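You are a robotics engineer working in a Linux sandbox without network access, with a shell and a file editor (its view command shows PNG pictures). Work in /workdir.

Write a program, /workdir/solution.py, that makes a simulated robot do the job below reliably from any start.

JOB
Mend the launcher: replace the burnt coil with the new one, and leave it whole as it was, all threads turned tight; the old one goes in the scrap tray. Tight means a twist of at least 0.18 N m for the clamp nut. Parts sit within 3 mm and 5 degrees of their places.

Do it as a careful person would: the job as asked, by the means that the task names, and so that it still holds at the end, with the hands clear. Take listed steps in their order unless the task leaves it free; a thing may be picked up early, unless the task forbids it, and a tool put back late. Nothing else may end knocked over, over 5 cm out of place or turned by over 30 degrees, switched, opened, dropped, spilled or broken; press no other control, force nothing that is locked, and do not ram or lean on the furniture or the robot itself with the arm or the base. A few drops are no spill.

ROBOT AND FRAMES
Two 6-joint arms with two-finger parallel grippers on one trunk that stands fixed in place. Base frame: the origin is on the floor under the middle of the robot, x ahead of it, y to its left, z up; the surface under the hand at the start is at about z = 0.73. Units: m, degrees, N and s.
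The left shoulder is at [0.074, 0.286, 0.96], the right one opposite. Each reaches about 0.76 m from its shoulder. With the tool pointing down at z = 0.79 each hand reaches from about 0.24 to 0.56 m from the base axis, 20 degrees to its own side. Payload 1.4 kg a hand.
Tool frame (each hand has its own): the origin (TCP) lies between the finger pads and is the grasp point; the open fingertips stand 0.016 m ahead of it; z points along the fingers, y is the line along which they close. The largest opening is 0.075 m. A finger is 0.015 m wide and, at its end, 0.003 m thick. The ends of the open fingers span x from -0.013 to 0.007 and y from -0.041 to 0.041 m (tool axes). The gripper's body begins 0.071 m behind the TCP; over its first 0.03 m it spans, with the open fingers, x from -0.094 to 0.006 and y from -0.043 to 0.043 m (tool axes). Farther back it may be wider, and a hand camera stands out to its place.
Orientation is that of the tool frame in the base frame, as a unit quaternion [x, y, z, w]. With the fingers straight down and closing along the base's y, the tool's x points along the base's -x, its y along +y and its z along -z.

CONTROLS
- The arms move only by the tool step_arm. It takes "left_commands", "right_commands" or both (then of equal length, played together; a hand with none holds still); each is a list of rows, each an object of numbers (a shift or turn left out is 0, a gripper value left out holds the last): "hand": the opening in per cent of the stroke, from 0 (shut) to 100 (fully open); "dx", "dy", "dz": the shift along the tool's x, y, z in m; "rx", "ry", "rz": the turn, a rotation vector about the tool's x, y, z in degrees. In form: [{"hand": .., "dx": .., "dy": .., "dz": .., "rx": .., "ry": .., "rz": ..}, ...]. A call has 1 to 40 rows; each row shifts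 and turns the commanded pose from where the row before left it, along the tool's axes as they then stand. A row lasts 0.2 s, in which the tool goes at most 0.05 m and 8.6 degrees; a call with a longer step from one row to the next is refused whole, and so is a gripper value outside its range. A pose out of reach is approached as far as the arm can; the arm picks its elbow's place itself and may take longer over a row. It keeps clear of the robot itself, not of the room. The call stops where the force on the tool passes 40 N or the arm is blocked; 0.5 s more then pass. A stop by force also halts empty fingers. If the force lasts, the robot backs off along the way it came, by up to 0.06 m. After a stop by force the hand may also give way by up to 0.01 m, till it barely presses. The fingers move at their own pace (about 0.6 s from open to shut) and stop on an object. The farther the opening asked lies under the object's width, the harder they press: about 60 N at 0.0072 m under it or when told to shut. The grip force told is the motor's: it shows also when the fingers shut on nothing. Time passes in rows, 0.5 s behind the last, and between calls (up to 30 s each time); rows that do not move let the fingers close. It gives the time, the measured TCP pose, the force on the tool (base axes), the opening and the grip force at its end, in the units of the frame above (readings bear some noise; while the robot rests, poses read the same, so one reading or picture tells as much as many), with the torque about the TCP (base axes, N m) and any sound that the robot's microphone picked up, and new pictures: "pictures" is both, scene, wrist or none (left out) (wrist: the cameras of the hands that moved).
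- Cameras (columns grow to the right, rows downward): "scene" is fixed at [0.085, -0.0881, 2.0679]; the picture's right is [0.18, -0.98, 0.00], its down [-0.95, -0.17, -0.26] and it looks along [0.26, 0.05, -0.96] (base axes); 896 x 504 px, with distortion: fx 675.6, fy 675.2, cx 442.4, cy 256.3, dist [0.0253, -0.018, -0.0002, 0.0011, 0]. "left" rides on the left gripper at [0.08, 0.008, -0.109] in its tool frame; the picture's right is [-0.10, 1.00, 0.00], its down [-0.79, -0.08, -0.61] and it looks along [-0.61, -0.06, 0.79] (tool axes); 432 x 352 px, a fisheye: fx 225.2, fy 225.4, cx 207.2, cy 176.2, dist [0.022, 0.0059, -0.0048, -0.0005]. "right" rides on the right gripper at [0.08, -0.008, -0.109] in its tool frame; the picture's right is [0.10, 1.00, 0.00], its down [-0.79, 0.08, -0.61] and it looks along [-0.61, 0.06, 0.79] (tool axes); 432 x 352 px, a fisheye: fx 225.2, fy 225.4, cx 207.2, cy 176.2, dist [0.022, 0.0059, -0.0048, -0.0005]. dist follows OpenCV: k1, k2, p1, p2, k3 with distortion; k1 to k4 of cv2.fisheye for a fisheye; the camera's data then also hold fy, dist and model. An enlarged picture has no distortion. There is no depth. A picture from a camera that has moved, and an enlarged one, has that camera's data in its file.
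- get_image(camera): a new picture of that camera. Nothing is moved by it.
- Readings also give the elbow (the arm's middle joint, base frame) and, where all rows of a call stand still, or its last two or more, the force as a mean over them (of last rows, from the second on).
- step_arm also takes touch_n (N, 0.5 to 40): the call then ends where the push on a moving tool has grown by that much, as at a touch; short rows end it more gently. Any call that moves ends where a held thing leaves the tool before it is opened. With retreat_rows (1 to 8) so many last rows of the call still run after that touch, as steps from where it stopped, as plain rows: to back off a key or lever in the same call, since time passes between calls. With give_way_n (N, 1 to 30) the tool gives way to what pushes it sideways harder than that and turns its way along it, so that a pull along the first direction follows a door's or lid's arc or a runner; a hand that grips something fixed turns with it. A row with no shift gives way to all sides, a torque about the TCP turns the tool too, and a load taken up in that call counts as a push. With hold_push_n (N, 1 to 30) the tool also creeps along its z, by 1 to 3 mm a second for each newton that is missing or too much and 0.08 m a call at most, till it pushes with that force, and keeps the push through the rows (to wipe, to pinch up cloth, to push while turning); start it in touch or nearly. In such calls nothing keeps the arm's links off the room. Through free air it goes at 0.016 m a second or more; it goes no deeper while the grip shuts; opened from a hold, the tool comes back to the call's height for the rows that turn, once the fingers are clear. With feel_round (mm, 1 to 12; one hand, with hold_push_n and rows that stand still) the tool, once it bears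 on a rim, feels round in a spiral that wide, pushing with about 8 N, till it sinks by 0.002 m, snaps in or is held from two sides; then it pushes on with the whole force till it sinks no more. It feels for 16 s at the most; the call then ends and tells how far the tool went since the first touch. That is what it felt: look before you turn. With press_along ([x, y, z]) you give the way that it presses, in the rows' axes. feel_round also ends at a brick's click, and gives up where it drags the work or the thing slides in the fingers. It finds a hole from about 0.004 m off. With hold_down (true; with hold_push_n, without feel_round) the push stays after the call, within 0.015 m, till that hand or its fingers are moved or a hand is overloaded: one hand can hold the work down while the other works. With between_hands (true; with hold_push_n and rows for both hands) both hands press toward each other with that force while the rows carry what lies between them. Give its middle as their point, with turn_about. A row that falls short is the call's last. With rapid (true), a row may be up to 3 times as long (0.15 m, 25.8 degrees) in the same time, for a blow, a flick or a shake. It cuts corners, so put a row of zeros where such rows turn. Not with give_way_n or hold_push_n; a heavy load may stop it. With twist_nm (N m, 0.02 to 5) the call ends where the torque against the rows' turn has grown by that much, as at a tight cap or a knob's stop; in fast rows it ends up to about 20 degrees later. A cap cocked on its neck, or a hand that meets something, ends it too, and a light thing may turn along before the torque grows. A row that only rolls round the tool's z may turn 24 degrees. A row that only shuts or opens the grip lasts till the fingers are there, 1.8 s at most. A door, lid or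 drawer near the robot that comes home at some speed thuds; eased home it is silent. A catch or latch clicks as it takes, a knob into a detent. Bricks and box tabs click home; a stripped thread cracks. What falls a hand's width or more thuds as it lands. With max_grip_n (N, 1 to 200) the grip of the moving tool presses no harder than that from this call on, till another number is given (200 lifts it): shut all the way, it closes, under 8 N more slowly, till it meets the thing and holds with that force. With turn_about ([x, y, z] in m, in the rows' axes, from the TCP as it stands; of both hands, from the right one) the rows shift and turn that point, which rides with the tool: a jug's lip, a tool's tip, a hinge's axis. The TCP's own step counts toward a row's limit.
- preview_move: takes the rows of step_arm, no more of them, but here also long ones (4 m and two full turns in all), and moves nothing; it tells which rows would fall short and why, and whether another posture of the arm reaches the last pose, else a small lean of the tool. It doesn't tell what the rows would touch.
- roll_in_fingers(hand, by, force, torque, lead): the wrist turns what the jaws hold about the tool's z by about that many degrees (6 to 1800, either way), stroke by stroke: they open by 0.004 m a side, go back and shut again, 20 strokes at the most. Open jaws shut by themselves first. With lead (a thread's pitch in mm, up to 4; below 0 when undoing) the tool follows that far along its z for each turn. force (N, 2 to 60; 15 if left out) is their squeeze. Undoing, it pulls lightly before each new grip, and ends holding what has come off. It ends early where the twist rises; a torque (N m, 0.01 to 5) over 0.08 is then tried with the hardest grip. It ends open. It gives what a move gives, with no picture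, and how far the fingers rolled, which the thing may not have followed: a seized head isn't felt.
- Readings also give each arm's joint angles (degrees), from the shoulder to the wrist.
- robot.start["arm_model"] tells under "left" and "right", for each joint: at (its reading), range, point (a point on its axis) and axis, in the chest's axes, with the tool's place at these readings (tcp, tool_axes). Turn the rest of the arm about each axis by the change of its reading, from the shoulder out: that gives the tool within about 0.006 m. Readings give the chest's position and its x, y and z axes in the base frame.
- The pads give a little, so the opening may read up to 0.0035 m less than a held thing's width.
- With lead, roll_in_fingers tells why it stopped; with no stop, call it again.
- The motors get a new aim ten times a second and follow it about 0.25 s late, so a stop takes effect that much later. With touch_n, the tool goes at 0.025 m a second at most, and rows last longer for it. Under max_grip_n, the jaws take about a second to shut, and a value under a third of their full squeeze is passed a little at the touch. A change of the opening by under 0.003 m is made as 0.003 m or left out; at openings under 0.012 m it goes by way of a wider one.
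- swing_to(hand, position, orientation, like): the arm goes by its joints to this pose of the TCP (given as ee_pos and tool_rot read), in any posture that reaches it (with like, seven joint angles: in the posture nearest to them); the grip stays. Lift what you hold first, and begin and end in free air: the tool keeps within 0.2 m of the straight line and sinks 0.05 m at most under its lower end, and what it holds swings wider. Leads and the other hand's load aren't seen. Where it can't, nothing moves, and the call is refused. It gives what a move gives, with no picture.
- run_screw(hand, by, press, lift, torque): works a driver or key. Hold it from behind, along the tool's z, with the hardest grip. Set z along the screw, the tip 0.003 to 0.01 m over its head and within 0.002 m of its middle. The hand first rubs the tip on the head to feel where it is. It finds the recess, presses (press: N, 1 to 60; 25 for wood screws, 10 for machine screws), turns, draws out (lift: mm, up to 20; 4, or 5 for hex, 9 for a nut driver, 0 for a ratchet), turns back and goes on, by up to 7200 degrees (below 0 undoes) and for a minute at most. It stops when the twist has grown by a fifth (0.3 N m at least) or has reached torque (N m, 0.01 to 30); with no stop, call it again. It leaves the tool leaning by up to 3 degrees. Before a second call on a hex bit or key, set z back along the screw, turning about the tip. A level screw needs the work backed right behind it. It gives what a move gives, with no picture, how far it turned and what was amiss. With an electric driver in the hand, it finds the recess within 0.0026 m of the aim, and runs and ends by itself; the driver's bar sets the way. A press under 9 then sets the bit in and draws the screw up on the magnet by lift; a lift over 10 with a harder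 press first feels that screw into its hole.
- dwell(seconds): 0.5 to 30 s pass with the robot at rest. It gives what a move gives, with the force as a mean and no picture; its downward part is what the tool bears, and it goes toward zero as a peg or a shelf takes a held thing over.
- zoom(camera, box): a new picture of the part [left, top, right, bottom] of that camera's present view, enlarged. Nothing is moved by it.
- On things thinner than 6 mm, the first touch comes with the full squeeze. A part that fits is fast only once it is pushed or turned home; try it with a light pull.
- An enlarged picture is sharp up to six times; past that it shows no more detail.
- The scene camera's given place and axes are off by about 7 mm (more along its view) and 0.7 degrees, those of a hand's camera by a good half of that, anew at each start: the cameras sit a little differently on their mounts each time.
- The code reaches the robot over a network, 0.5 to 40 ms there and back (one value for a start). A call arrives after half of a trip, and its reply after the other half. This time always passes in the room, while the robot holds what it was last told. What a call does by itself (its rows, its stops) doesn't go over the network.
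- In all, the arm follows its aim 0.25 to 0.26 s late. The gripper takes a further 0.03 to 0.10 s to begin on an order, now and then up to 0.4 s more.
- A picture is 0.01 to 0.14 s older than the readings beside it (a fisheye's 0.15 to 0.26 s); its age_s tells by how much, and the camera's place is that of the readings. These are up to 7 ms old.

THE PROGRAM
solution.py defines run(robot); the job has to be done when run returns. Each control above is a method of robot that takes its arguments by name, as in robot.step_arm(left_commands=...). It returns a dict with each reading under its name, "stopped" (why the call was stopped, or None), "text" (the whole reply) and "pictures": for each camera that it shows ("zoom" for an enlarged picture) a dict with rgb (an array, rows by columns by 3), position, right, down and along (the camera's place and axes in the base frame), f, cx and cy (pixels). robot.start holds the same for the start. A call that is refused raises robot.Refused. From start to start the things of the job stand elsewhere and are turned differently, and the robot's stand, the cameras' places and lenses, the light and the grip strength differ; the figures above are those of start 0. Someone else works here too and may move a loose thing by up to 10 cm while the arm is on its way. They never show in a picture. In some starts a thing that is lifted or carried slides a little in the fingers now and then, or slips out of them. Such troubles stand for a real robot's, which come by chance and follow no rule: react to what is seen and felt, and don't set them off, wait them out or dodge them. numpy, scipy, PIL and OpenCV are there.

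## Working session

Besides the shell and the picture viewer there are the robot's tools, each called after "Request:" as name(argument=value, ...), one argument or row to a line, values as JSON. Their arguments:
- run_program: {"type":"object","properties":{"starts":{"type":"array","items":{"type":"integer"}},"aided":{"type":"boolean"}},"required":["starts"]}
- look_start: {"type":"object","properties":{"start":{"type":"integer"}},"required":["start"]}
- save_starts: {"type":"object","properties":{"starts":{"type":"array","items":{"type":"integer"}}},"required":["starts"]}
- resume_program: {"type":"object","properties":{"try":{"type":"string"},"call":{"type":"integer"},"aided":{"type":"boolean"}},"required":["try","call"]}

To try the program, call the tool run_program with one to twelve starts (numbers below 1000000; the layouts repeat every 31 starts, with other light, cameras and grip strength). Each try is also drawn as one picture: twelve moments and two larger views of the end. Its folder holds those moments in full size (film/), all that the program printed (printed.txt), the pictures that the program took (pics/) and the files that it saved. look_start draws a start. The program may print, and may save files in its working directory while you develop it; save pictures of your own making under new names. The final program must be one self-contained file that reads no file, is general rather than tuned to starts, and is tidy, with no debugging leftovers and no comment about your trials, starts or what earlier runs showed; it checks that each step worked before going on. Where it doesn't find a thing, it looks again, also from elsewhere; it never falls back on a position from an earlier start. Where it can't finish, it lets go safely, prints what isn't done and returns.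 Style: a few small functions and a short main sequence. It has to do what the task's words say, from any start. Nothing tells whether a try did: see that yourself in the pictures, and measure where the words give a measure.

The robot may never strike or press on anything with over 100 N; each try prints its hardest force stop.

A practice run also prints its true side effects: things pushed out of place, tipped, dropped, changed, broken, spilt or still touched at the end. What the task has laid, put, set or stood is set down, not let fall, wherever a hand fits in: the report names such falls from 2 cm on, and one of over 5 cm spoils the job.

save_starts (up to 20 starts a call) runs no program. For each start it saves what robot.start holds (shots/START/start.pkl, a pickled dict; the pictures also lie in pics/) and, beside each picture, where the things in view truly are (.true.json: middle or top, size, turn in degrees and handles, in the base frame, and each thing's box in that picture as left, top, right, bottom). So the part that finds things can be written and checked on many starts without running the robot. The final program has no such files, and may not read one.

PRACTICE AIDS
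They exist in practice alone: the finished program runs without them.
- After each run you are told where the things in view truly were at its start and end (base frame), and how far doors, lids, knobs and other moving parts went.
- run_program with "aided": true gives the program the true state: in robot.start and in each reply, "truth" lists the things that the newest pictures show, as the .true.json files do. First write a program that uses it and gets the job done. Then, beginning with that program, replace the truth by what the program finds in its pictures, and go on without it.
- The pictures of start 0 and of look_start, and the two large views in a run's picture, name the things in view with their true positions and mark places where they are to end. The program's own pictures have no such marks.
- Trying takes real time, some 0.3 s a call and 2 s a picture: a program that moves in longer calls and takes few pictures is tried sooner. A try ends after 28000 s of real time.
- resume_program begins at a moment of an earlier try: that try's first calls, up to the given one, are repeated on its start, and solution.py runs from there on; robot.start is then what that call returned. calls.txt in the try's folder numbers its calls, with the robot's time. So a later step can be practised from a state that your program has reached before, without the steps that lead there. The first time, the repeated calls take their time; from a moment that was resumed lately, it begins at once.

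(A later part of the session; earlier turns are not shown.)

Request:
run_program(
  starts=[206,207,208,209,211,212,215,187,190,194,201,210],
)

```text
start 206: the program ran to its end; ended at 1552 s after 996 calls; force stops 0; side effects: none; picture: runs/032_start206/film.png
truly, at the start (base frame, m): new coil middle [0.276, 0.147, 0.754], turned -96.0 degrees; clamp bridge middle [0.51, -0.17, 0.802], turned -90.0 degrees; clamp nut middle [0.464, -0.17, 0.804], turned -90.0 degrees; clamp nut middle [0.556, -0.17, 0.804], turned -90.0 degrees; burnt coil middle [0.51, -0.17, 0.765], turned -90.0 degrees; scrap tray top [0.352, 0.013, 0.736], turned -110.0 degrees; scrap tray middle [0.352, 0.013, 0.746], turned -110.0 degrees; blue plug middle [0.292, 0.249, 0.738], turned 179.0 degrees; yellow plug middle [0.251, 0.267, 0.738], turned 1.0 degrees; launcher base middle [0.51, -0.17, 0.768], turned -90.0 degrees; red plug middle [0.335, 0.264, 0.738], turned 179.0 degrees; black plug middle [0.38, 0.409, 0.738], turned 1.0 degrees; can capacitor middle [0.562, -0.503, 0.767], turned -120.0 degrees
truly, at the end (base frame, m): new coil middle [0.51, -0.17, 0.765], turned 90.0 degrees; clamp bridge middle [0.511, -0.171, 0.802], turned -90.0 degrees; clamp nut middle [0.464, -0.17, 0.804], turned 24.0 degrees; clamp nut middle [0.556, -0.17, 0.804], turned -120.0 degrees; burnt coil middle [0.356, 0.017, 0.759], turned -68.0 degrees; scrap tray top [0.352, 0.013, 0.736], turned -110.0 degrees; black plug middle [0.38, 0.409, 0.738], turned 1.0 degrees; yellow plug middle [0.251, 0.267, 0.738], turned 1.0 degrees; blue plug middle [0.292, 0.249, 0.738], turned 179.0 degrees; red plug middle [0.335, 0.264, 0.738], turned 179.0 degrees; can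 capacitor middle [0.562, -0.503, 0.767], turned -120.0 degrees; black bus bar middle [0.49, -0.65, 0.745], turned 89.0 degrees; can capacitor middle [0.562, -0.579, 0.767], turned -65.0 degrees; launcher base middle [0.51, -0.17, 0.768], turned -90.0 degrees
The launcher is mended.

start 207: the program ran to its end; ended at 1585 s after 1023 calls; force stops 0; side effects: none; picture: runs/032_start207/film.png
truly, at the start (base frame, m): new coil middle [0.299, 0.021, 0.755], turned -125.0 degrees; clamp bridge middle [0.46, -0.07, 0.802], turned -90.0 degrees; clamp nut middle [0.414, -0.07, 0.804], turned -90.0 degrees; clamp nut middle [0.506, -0.07, 0.804], turned -90.0 degrees; burnt coil middle [0.46, -0.07, 0.765], turned -90.0 degrees; scrap tray top [0.349, 0.167, 0.736], turned 49.0 degrees; scrap tray middle [0.349, 0.167, 0.746], turned 49.0 degrees; launcher base middle [0.46, -0.07, 0.768], turned -90.0 degrees; blue plug middle [0.242, 0.349, 0.738], turned 179.0 degrees; red plug middle [0.285, 0.364, 0.738], turned 179.0 degrees; yellow plug middle [0.201, 0.367, 0.738], turned 1.0 degrees; can capacitor middle [0.512, -0.403, 0.767], turned -120.0 degrees; black plug middle [0.33, 0.509, 0.738], turned 1.0 degrees
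truly, at the end (base frame, m): new coil middle [0.46, -0.07, 0.765], turned 90.0 degrees; clamp bridge middle [0.46, -0.07, 0.802], turned -90.0 degrees; clamp nut middle [0.414, -0.07, 0.804], turned -154.0 degrees; clamp nut middle [0.506, -0.07, 0.804], turned -48.0 degrees; burnt coil middle [0.353, 0.171, 0.759], turned -69.0 degrees; scrap tray top [0.349, 0.167, 0.736], turned 49.0 degrees; red plug middle [0.285, 0.364, 0.738], turned 179.0 degrees; blue plug middle [0.242, 0.349, 0.738], turned 179.0 degrees; yellow plug middle [0.201, 0.367, 0.738], turned 1.0 degrees; black plug middle [0.33, 0.509, 0.738], turned 1.0 degrees; black bus bar middle [0.44, -0.55, 0.745], turned 89.0 degrees; can capacitor middle [0.512, -0.403, 0.767], turned -120.0 degrees; can capacitor middle [0.512, -0.479, 0.767], turned -65.0 degrees; scrap tray middle [0.349, 0.167, 0.746], turned 49.0 degrees; can capacitor middle [0.598, -0.407, 0.767], turned -50.0 degrees; can capacitor middle [0.597, -0.477, 0.767], turned -102.0 degrees
The launcher is mended.

start 208: the program ran to its end; ended at 1583 s after 1060 calls; force stops 0; side effects: none; picture: runs/032_start208/film.png
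truly, at the start (base frame, m): new coil middle [0.345, -0.047, 0.755], turned -133.0 degrees; clamp bridge middle [0.51, -0.17, 0.802], turned -90.0 degrees; clamp nut middle [0.464, -0.17, 0.804], turned -90.0 degrees; clamp nut middle [0.556, -0.17, 0.804], turned -90.0 degrees; burnt coil middle [0.51, -0.17, 0.765], turned -90.0 degrees; scrap tray top [0.439, 0.079, 0.736], turned -116.0 degrees; scrap tray middle [0.439, 0.079, 0.746], turned -116.0 degrees; launcher base middle [0.51, -0.17, 0.768], turned -90.0 degrees; blue plug middle [0.292, 0.249, 0.738], turned 179.0 degrees; yellow plug middle [0.251, 0.267, 0.738], turned 1.0 degrees; red plug middle [0.335, 0.264, 0.738], turned 179.0 degrees; can capacitor middle [0.562, -0.503, 0.767], turned -120.0 degrees
truly, at the end (base frame, m): new coil middle [0.51, -0.17, 0.765], turned -90.0 degrees; clamp bridge middle [0.512, -0.17, 0.802], turned -90.0 degrees; clamp nut middle [0.465, -0.17, 0.804], turned -147.0 degrees; clamp nut middle [0.557, -0.17, 0.804], turned -122.0 degrees; burnt coil middle [0.443, 0.082, 0.759], turned -68.0 degrees; scrap tray top [0.439, 0.079, 0.736], turned -116.0 degrees; black plug middle [0.38, 0.409, 0.738], turned 1.0 degrees; yellow plug middle [0.251, 0.267, 0.738], turned 1.0 degrees; blue plug middle [0.292, 0.249, 0.738], turned 179.0 degrees; red plug middle [0.335, 0.264, 0.738], turned 179.0 degrees; can capacitor middle [0.562, -0.503, 0.767], turned -120.0 degrees; black bus bar middle [0.49, -0.65, 0.745], turned 89.0 degrees; can capacitor middle [0.562, -0.579, 0.767], turned -65.0 degrees; launcher base middle [0.511, -0.17, 0.768], turned -90.0 degrees
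The launcher is mended.

start 209: the program ran to its end; ended at 1554 s after 990 calls; force stops 0; side effects: none; picture: runs/032_start209/film.png
truly, at the start (base frame, m): new coil middle [0.285, 0.094, 0.755], turned -58.0 degrees; clamp bridge middle [0.51, -0.22, 0.802], turned -90.0 degrees; clamp nut middle [0.464, -0.22, 0.804], turned -90.0 degrees; clamp nut middle [0.556, -0.22, 0.804], turned -90.0 degrees; burnt coil middle [0.51, -0.22, 0.765], turned -90.0 degrees; scrap tray top [0.426, -0.002, 0.736], turned 119.0 degrees; scrap tray middle [0.426, -0.002, 0.746], turned 119.0 degrees; blue plug middle [0.292, 0.199, 0.738], turned 179.0 degrees; yellow plug middle [0.251, 0.217, 0.738], turned 1.0 degrees; red plug middle [0.335, 0.214, 0.738], turned 179.0 degrees; launcher base middle [0.51, -0.22, 0.768], turned -90.0 degrees; black plug middle [0.38, 0.359, 0.738], turned 1.0 degrees
truly, at the end (base frame, m): new coil middle [0.51, -0.22, 0.765], turned -90.0 degrees; clamp bridge middle [0.509, -0.221, 0.802], turned -90.0 degrees; clamp nut middle [0.464, -0.22, 0.804], turned -105.0 degrees; clamp nut middle [0.556, -0.22, 0.804], turned -42.0 degrees; burnt coil middle [0.43, 0.0, 0.759], turned -69.0 degrees; scrap tray top [0.426, -0.002, 0.736], turned 119.0 degrees; black plug middle [0.38, 0.359, 0.738], turned 1.0 degrees; yellow plug middle [0.251, 0.217, 0.738], turned 1.0 degrees; red plug middle [0.335, 0.214, 0.738], turned 179.0 degrees; blue plug middle [0.292, 0.199, 0.738], turned 179.0 degrees; can capacitor middle [0.562, -0.553, 0.767], turned -120.0 degrees; launcher base middle [0.51, -0.22, 0.768], turned -90.0 degrees; black bus bar middle [0.49, -0.7, 0.745], turned 89.0 degrees; can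 capacitor middle [0.562, -0.629, 0.767], turned -65.0 degrees
The launcher is mended.

start 211: the program ran to its end; ended at 1543 s after 1026 calls; force stops 0; side effects: none; picture: runs/032_start211/film.png
truly, at the start (base frame, m): new coil middle [0.337, 0.145, 0.755], turned -12.0 degrees; clamp bridge middle [0.51, -0.17, 0.802], turned -90.0 degrees; clamp nut middle [0.464, -0.17, 0.804], turned -90.0 degrees; clamp nut middle [0.556, -0.17, 0.804], turned -90.0 degrees; burnt coil middle [0.51, -0.17, 0.765], turned -90.0 degrees; scrap tray top [0.497, 0.065, 0.736], turned -56.0 degrees; blue plug middle [0.292, 0.249, 0.738], turned 179.0 degrees; launcher base middle [0.51, -0.17, 0.768], turned -90.0 degrees; scrap tray middle [0.497, 0.065, 0.746], turned -56.0 degrees; yellow plug middle [0.251, 0.267, 0.738], turned 1.0 degrees; red plug middle [0.335, 0.264, 0.738], turned 179.0 degrees; can capacitor middle [0.562, -0.503, 0.767], turned -120.0 degrees
truly, at the end (base frame, m): new coil middle [0.51, -0.17, 0.765], turned -90.0 degrees; clamp bridge middle [0.511, -0.17, 0.802], turned -90.0 degrees; clamp nut middle [0.464, -0.17, 0.804], turned -169.0 degrees; clamp nut middle [0.556, -0.17, 0.804], turned -74.0 degrees; burnt coil middle [0.488, 0.064, 0.759], turned -73.0 degrees; scrap tray top [0.497, 0.065, 0.736], turned -56.0 degrees; black plug middle [0.38, 0.409, 0.738], turned 1.0 degrees; yellow plug middle [0.251, 0.267, 0.738], turned 1.0 degrees; red plug middle [0.335, 0.264, 0.738], turned 179.0 degrees; blue plug middle [0.292, 0.249, 0.738], turned 179.0 degrees; can capacitor middle [0.562, -0.503, 0.767], turned -120.0 degrees; black bus bar middle [0.49, -0.65, 0.745], turned 89.0 degrees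; can capacitor middle [0.562, -0.579, 0.767], turned -65.0 degrees; launcher base middle [0.51, -0.17, 0.768], turned -90.0 degrees
The launcher is mended.

start 212: the program ran to its end; ended at 1529 s after 985 calls; force stops 0; side effects: none; picture: runs/032_start212/film.png
truly, at the start (base frame, m): new coil middle [0.38, 0.125, 0.755], turned -19.0 degrees; clamp bridge middle [0.46, -0.12, 0.802], turned -90.0 degrees; clamp nut middle [0.414, -0.12, 0.804], turned -90.0 degrees; clamp nut middle [0.506, -0.12, 0.804], turned -90.0 degrees; burnt coil middle [0.46, -0.12, 0.765], turned -90.0 degrees; scrap tray top [0.281, -0.021, 0.736], turned -96.0 degrees; launcher base middle [0.46, -0.12, 0.768], turned -90.0 degrees; scrap tray middle [0.281, -0.021, 0.746], turned -96.0 degrees; can capacitor middle [0.512, -0.453, 0.767], turned -120.0 degrees; blue plug middle [0.242, 0.299, 0.738], turned 179.0 degrees; can capacitor middle [0.598, -0.457, 0.767], turned -50.0 degrees; leaflet middle [0.7, -0.17, 0.863], turned -90.0 degrees; red plug middle [0.285, 0.314, 0.738], turned 179.0 degrees; can capacitor middle [0.512, -0.529, 0.767], turned -65.0 degrees; yellow plug middle [0.201, 0.317, 0.738], turned 1.0 degrees; black bus bar middle [0.44, -0.6, 0.745], turned 89.0 degrees
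truly, at the end (base frame, m): new coil middle [0.46, -0.12, 0.765], turned -90.0 degrees; clamp bridge middle [0.461, -0.119, 0.802], turned -90.0 degrees; clamp nut middle [0.414, -0.12, 0.804], turned -100.0 degrees; clamp nut middle [0.506, -0.119, 0.804], turned -28.0 degrees; burnt coil middle [0.279, -0.019, 0.759], turned 48.0 degrees; scrap tray top [0.281, -0.021, 0.736], turned -96.0 degrees; yellow plug middle [0.201, 0.317, 0.738], turned 1.0 degrees; black plug middle [0.33, 0.459, 0.738], turned 1.0 degrees; red plug middle [0.285, 0.314, 0.738], turned 179.0 degrees; blue plug middle [0.242, 0.299, 0.738], turned 179.0 degrees; can capacitor middle [0.512, -0.453, 0.767], turned -120.0 degrees; black bus bar middle [0.44, -0.6, 0.745], turned 89.0 degrees; can capacitor middle [0.512, -0.529, 0.767], turned -65.0 degrees; can capacitor middle [0.598, -0.457, 0.767], turned -50.0 degrees; can capacitor middle [0.597, -0.527, 0.767], turned -102.0 degrees; launcher base middle [0.46, -0.12, 0.768], turned -90.0 degrees
Trying again: the new coil is not where it was.
The launcher is mended.

start 215: the program ran to its end; ended at 1509 s after 982 calls; force stops 0; side effects: none; picture: runs/032_start215/film.png
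truly, at the start (base frame, m): new coil middle [0.42, 0.088, 0.755], turned -88.0 degrees; clamp bridge middle [0.46, -0.12, 0.802], turned -90.0 degrees; clamp nut middle [0.414, -0.12, 0.804], turned -90.0 degrees; clamp nut middle [0.506, -0.12, 0.804], turned -90.0 degrees; burnt coil middle [0.46, -0.12, 0.765], turned -90.0 degrees; scrap tray top [0.301, -0.084, 0.736], turned -65.0 degrees; scrap tray middle [0.301, -0.084, 0.746], turned -65.0 degrees; launcher base middle [0.46, -0.12, 0.768], turned -90.0 degrees; blue plug middle [0.242, 0.299, 0.738], turned 179.0 degrees; red plug middle [0.285, 0.314, 0.738], turned 179.0 degrees; yellow plug middle [0.201, 0.317, 0.738], turned 1.0 degrees; can capacitor middle [0.512, -0.453, 0.767], turned -120.0 degrees
truly, at the end (base frame, m): new coil middle [0.46, -0.12, 0.765], turned -90.0 degrees; clamp bridge middle [0.461, -0.12, 0.802], turned -90.0 degrees; clamp nut middle [0.414, -0.12, 0.804], turned -96.0 degrees; clamp nut middle [0.506, -0.12, 0.804], turned -35.0 degrees; burnt coil middle [0.3, -0.083, 0.759], turned 48.0 degrees; scrap tray top [0.301, -0.084, 0.736], turned -65.0 degrees; black plug middle [0.33, 0.459, 0.738], turned 1.0 degrees; red plug middle [0.285, 0.314, 0.738], turned 179.0 degrees; yellow plug middle [0.201, 0.317, 0.738], turned 1.0 degrees; blue plug middle [0.242, 0.299, 0.738], turned 179.0 degrees; can capacitor middle [0.512, -0.453, 0.767], turned -120.0 degrees; black bus bar middle [0.44, -0.6, 0.745], turned 89.0 degrees; can capacitor middle [0.512, -0.529, 0.767], turned -65.0 degrees; can capacitor middle [0.598, -0.457, 0.767], turned -50.0 degrees; can capacitor middle [0.597, -0.527, 0.767], turned -102.0 degrees; scrap tray middle [0.301, -0.084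, 0.746], turned -65.0 degrees
Trying again: the clamp bridge is not where it was.
The launcher is mended.

start 187: the program ran to its end; ended at 1772 s after 1080 calls; force stops 0; side effects: none; picture: runs/032_start187/film.png
truly, at the start (base frame, m): new coil middle [0.381, 0.135, 0.755], turned 156.0 degrees; clamp bridge middle [0.51, -0.07, 0.802], turned -90.0 degrees; clamp nut middle [0.464, -0.07, 0.804], turned -90.0 degrees; clamp nut middle [0.556, -0.07, 0.804], turned -90.0 degrees; burnt coil middle [0.51, -0.07, 0.765], turned -90.0 degrees; scrap tray top [0.326, 0.023, 0.736], turned -174.0 degrees; scrap tray middle [0.326, 0.023, 0.746], turned -174.0 degrees; launcher base middle [0.51, -0.07, 0.768], turned -90.0 degrees; blue plug middle [0.292, 0.349, 0.738], turned 179.0 degrees; red plug middle [0.335, 0.364, 0.738], turned 179.0 degrees; yellow plug middle [0.251, 0.367, 0.738], turned 1.0 degrees; can capacitor middle [0.562, -0.403, 0.767], turned -120.0 degrees
truly, at the end (base frame, m): new coil middle [0.51, -0.07, 0.765], turned 90.0 degrees; clamp bridge middle [0.51, -0.07, 0.802], turned -90.0 degrees; clamp nut middle [0.464, -0.07, 0.804], turned -158.0 degrees; clamp nut middle [0.556, -0.07, 0.804], turned 177.0 degrees; burnt coil middle [0.331, 0.028, 0.759], turned -47.0 degrees; scrap tray top [0.326, 0.023, 0.736], turned -174.0 degrees; yellow plug middle [0.251, 0.367, 0.738], turned 1.0 degrees; blue plug middle [0.292, 0.349, 0.738], turned 179.0 degrees; red plug middle [0.335, 0.364, 0.738], turned 179.0 degrees; black plug middle [0.38, 0.509, 0.738], turned 1.0 degrees; black bus bar middle [0.49, -0.55, 0.745], turned 89.0 degrees; can capacitor middle [0.562, -0.403, 0.767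], turned -120.0 degrees; can capacitor middle [0.562, -0.479, 0.767], turned -65.0 degrees
The launcher is mended.

start 190: the program ran to its end; ended at 1680 s after 1093 calls; force stops 0; side effects: none; picture: runs/032_start190/film.png
truly, at the start (base frame, m): new coil middle [0.423, 0.15, 0.755], turned -139.0 degrees; clamp bridge middle [0.46, -0.02, 0.802], turned -90.0 degrees; clamp nut middle [0.414, -0.02, 0.804], turned -90.0 degrees; clamp nut middle [0.506, -0.02, 0.804], turned -90.0 degrees; burnt coil middle [0.46, -0.02, 0.765], turned -90.0 degrees; scrap tray top [0.281, 0.11, 0.736], turned -142.0 degrees; scrap tray middle [0.281, 0.11, 0.746], turned -142.0 degrees; launcher base middle [0.46, -0.02, 0.768], turned -90.0 degrees; red plug middle [0.285, 0.414, 0.738], turned 179.0 degrees; blue plug middle [0.242, 0.399, 0.738], turned 179.0 degrees; yellow plug middle [0.201, 0.417, 0.738], turned 1.0 degrees; can capacitor middle [0.512, -0.353, 0.767], turned -120.0 degrees; leaflet middle [0.714, 0.084, 0.863], turned -90.0 degrees; can capacitor middle [0.512, -0.429, 0.767], turned -65.0 degrees; can capacitor middle [0.598, -0.357, 0.767], turned -50.0 degrees; black plug middle [0.33, 0.559, 0.738], turned 1.0 degrees
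truly, at the end (base frame, m): new coil middle [0.46, -0.021, 0.765], turned -90.0 degrees; clamp bridge middle [0.46, -0.02, 0.802], turned -90.0 degrees; clamp nut middle [0.414, -0.021, 0.804], turned -54.0 degrees; clamp nut middle [0.506, -0.02, 0.804], turned -91.0 degrees; burnt coil middle [0.28, 0.113, 0.759], turned 45.0 degrees; scrap tray top [0.281, 0.11, 0.736], turned -142.0 degrees; blue plug middle [0.242, 0.399, 0.738], turned 179.0 degrees; red plug middle [0.285, 0.414, 0.738], turned 179.0 degrees; yellow plug middle [0.201, 0.417, 0.738], turned 1.0 degrees; black plug middle [0.33, 0.559, 0.738], turned 1.0 degrees; black bus bar middle [0.44, -0.5, 0.745], turned 89.0 degrees; can capacitor middle [0.512, -0.429, 0.767], turned -65.0 degrees; can capacitor middle [0.512, -0.353, 0.767], turned -120.0 degrees; scrap tray middle [0.281, 0.11, 0.746], turned -142.0 degrees; can capacitor middle [0.597, -0.427, 0.767], turned -102.0 degrees; can capacitor middle [0.598, -0.357, 0.767], turned -50.0 degrees
The launcher is mended.

start 194: the program ran to its end; ended at 1673 s after 1093 calls; force stops 0; side effects: none; picture: runs/032_start194/film.png
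truly, at the start (base frame, m): new coil middle [0.396, 0.189, 0.755], turned -25.0 degrees; clamp bridge middle [0.51, -0.07, 0.802], turned -90.0 degrees; clamp nut middle [0.464, -0.07, 0.804], turned -90.0 degrees; clamp nut middle [0.556, -0.07, 0.804], turned -90.0 degrees; burnt coil middle [0.51, -0.07, 0.765], turned -90.0 degrees; scrap tray top [0.301, 0.056, 0.736], turned -117.0 degrees; scrap tray middle [0.301, 0.056, 0.746], turned -117.0 degrees; blue plug middle [0.292, 0.349, 0.738], turned 179.0 degrees; red plug middle [0.335, 0.364, 0.738], turned 179.0 degrees; launcher base middle [0.51, -0.07, 0.768], turned -90.0 degrees; yellow plug middle [0.251, 0.367, 0.738], turned 1.0 degrees; can capacitor middle [0.562, -0.403, 0.767], turned -120.0 degrees
truly, at the end (base frame, m): new coil middle [0.51, -0.071, 0.765], turned -90.0 degrees; clamp bridge middle [0.511, -0.07, 0.802], turned -90.0 degrees; clamp nut middle [0.464, -0.07, 0.804], turned -161.0 degrees; clamp nut middle [0.556, -0.071, 0.804], turned -97.0 degrees; burnt coil middle [0.302, 0.054, 0.759], turned -135.0 degrees; scrap tray top [0.301, 0.056, 0.736], turned -117.0 degrees; yellow plug middle [0.251, 0.367, 0.738], turned 1.0 degrees; blue plug middle [0.292, 0.349, 0.738], turned 179.0 degrees; red plug middle [0.335, 0.364, 0.738], turned 179.0 degrees; black plug middle [0.38, 0.509, 0.738], turned 1.0 degrees; black bus bar middle [0.49, -0.55, 0.745], turned 89.0 degrees; can capacitor middle [0.562, -0.403, 0.767], turned -120.0 degrees; can capacitor middle [0.562, -0.479, 0.767], turned -65.0 degrees; scrap tray middle [0.301, 0.056, 0.746], turned -117.0 degrees
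The launcher is mended.

start 201: the program ran to its end; ended at 1869 s after 1149 calls; force stops 0; side effects: none; picture: runs/032_start201/film.png
truly, at the start (base frame, m): new coil middle [0.283, 0.26, 0.754], turned -115.0 degrees; clamp bridge middle [0.51, -0.07, 0.802], turned -90.0 degrees; clamp nut middle [0.464, -0.07, 0.804], turned -90.0 degrees; clamp nut middle [0.556, -0.07, 0.804], turned -90.0 degrees; burnt coil middle [0.51, -0.07, 0.765], turned -90.0 degrees; scrap tray top [0.333, -0.015, 0.736], turned 78.0 degrees; scrap tray middle [0.333, -0.015, 0.746], turned 78.0 degrees; launcher base middle [0.51, -0.07, 0.768], turned -90.0 degrees; blue plug middle [0.292, 0.349, 0.738], turned 179.0 degrees; red plug middle [0.335, 0.364, 0.738], turned 179.0 degrees; yellow plug middle [0.251, 0.367, 0.738], turned 1.0 degrees; can capacitor middle [0.562, -0.403, 0.767], turned -120.0 degrees
truly, at the end (base frame, m): new coil middle [0.51, -0.07, 0.765], turned -90.0 degrees; clamp bridge middle [0.51, -0.07, 0.802], turned -90.0 degrees; clamp nut middle [0.464, -0.07, 0.804], turned -99.0 degrees; clamp nut middle [0.556, -0.071, 0.804], turned -131.0 degrees; burnt coil middle [0.335, -0.014, 0.759], turned -66.0 degrees; scrap tray top [0.333, -0.015, 0.736], turned 78.0 degrees; yellow plug middle [0.251, 0.367, 0.738], turned 1.0 degrees; blue plug middle [0.292, 0.349, 0.738], turned 179.0 degrees; red plug middle [0.335, 0.364, 0.738], turned 179.0 degrees; black plug middle [0.38, 0.509, 0.738], turned 1.0 degrees; black bus bar middle [0.49, -0.55, 0.745], turned 89.0 degrees; can capacitor middle [0.562, -0.403, 0.767], turned -120.0 degrees; can capacitor middle [0.562, -0.479, 0.767], turned -65.0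 degrees; can capacitor middle [0.648, -0.407, 0.767], turned -50.0 degrees; can capacitor middle [0.647, -0.477, 0.767], turned -102.0 degrees
The launcher is mended.

start 210: the program ran to its end; ended at 1701 s after 1133 calls; force stops 0; side effects: none; picture: runs/032_start210/film.png
truly, at the start (base frame, m): new coil middle [0.236, 0.132, 0.755], turned 72.0 degrees; clamp bridge middle [0.46, -0.02, 0.802], turned -90.0 degrees; clamp nut middle [0.414, -0.02, 0.804], turned -90.0 degrees; clamp nut middle [0.506, -0.02, 0.804], turned -90.0 degrees; burnt coil middle [0.46, -0.02, 0.765], turned -90.0 degrees; scrap tray top [0.483, 0.183, 0.736], turned 110.0 degrees; scrap tray middle [0.483, 0.183, 0.746], turned 110.0 degrees; red plug middle [0.285, 0.414, 0.738], turned 179.0 degrees; blue plug middle [0.242, 0.399, 0.738], turned 179.0 degrees; black bus bar middle [0.44, -0.5, 0.745], turned 89.0 degrees; yellow plug middle [0.201, 0.417, 0.738], turned 1.0 degrees; launcher base middle [0.46, -0.02, 0.768], turned -90.0 degrees; can capacitor middle [0.512, -0.429, 0.767], turned -65.0 degrees; can capacitor middle [0.512, -0.353, 0.767], turned -120.0 degrees; black plug middle [0.33, 0.559, 0.738], turned 1.0 degrees; leaflet middle [0.718, 0.081, 0.863], turned -100.0 degrees
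truly, at the end (base frame, m): new coil middle [0.46, -0.02, 0.765], turned -90.0 degrees; clamp bridge middle [0.461, -0.019, 0.802], turned -90.0 degrees; clamp nut middle [0.414, -0.02, 0.804], turned -44.0 degrees; clamp nut middle [0.506, -0.02, 0.804], turned -131.0 degrees; burnt coil middle [0.489, 0.192, 0.759], turned -46.0 degrees; scrap tray top [0.483, 0.184, 0.736], turned 110.0 degrees; red plug middle [0.285, 0.414, 0.738], turned 179.0 degrees; blue plug middle [0.242, 0.399, 0.738], turned 179.0 degrees; yellow plug middle [0.201, 0.417, 0.738], turned 1.0 degrees; black plug middle [0.33, 0.559, 0.738], turned 1.0 degrees; black bus bar middle [0.44, -0.5, 0.745], turned 89.0 degrees; can capacitor middle [0.512, -0.429, 0.767], turned -65.0 degrees; can capacitor middle [0.512, -0.353, 0.767], turned -120.0 degrees; scrap tray middle [0.483, 0.184, 0.746], turned 110.0 degrees; can capacitor middle [0.597, -0.427, 0.767], turned -102.0 degrees; can capacitor middle [0.598, -0.357, 0.767], turned -50.0 degrees
The launcher is mended.
```

```bash
cd /workdir; cp solution.py old/solution_032.py; cp -r src old/src_032; cmp solution.py runs/032_start210/solution.py && echo same; head -c 600 runs/032_start210/calls.txt; echo; tail -5 runs/032_start210/calls.txt | cut -c1-250
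```

```text
same
1 3.1 s step_arm
2 3.9 s swing_to
3 8.7 s step_arm
4 9.4 s swing_to
5 10.2 s step_arm
6 11.2 s dwell
7 11.2 s zoom
8 11.4 s zoom
9 11.5 s zoom
10 12.2 s zoom
11 13.8 s step_arm
12 14.6 s swing_to
13 15.6 s dwell
14 15.6 s zoom
15 16.1 s zoom
16 16.3 s zoom
17 18.1 s step_arm
18 18.9 s swing_to
19 19.9 s dwell
20 19.9 s zoom
21 20.4 s zoom
22 20.7 s zoom
23 26.4 s step_arm
24 27.1 s swing_to
25 30.7 s step_arm
26 31.4 s swing_to
27 32.2 s step_arm
28 33.2 s dwell
29 33.2 s zoom
30 33.5 s zoom
31 33.9 s zoom
32 37.5 s step_arm
33 38.2 s swing_to
34 41.3 s step_arm
35 42.0 s swing_to
36 43.0 s dw
1129 1694.6 s dwell
1130 1694.6 s zoom
1131 1695.2 s zoom
1132 1700.6 s step_arm
1133 1701.4 s swing_to
```

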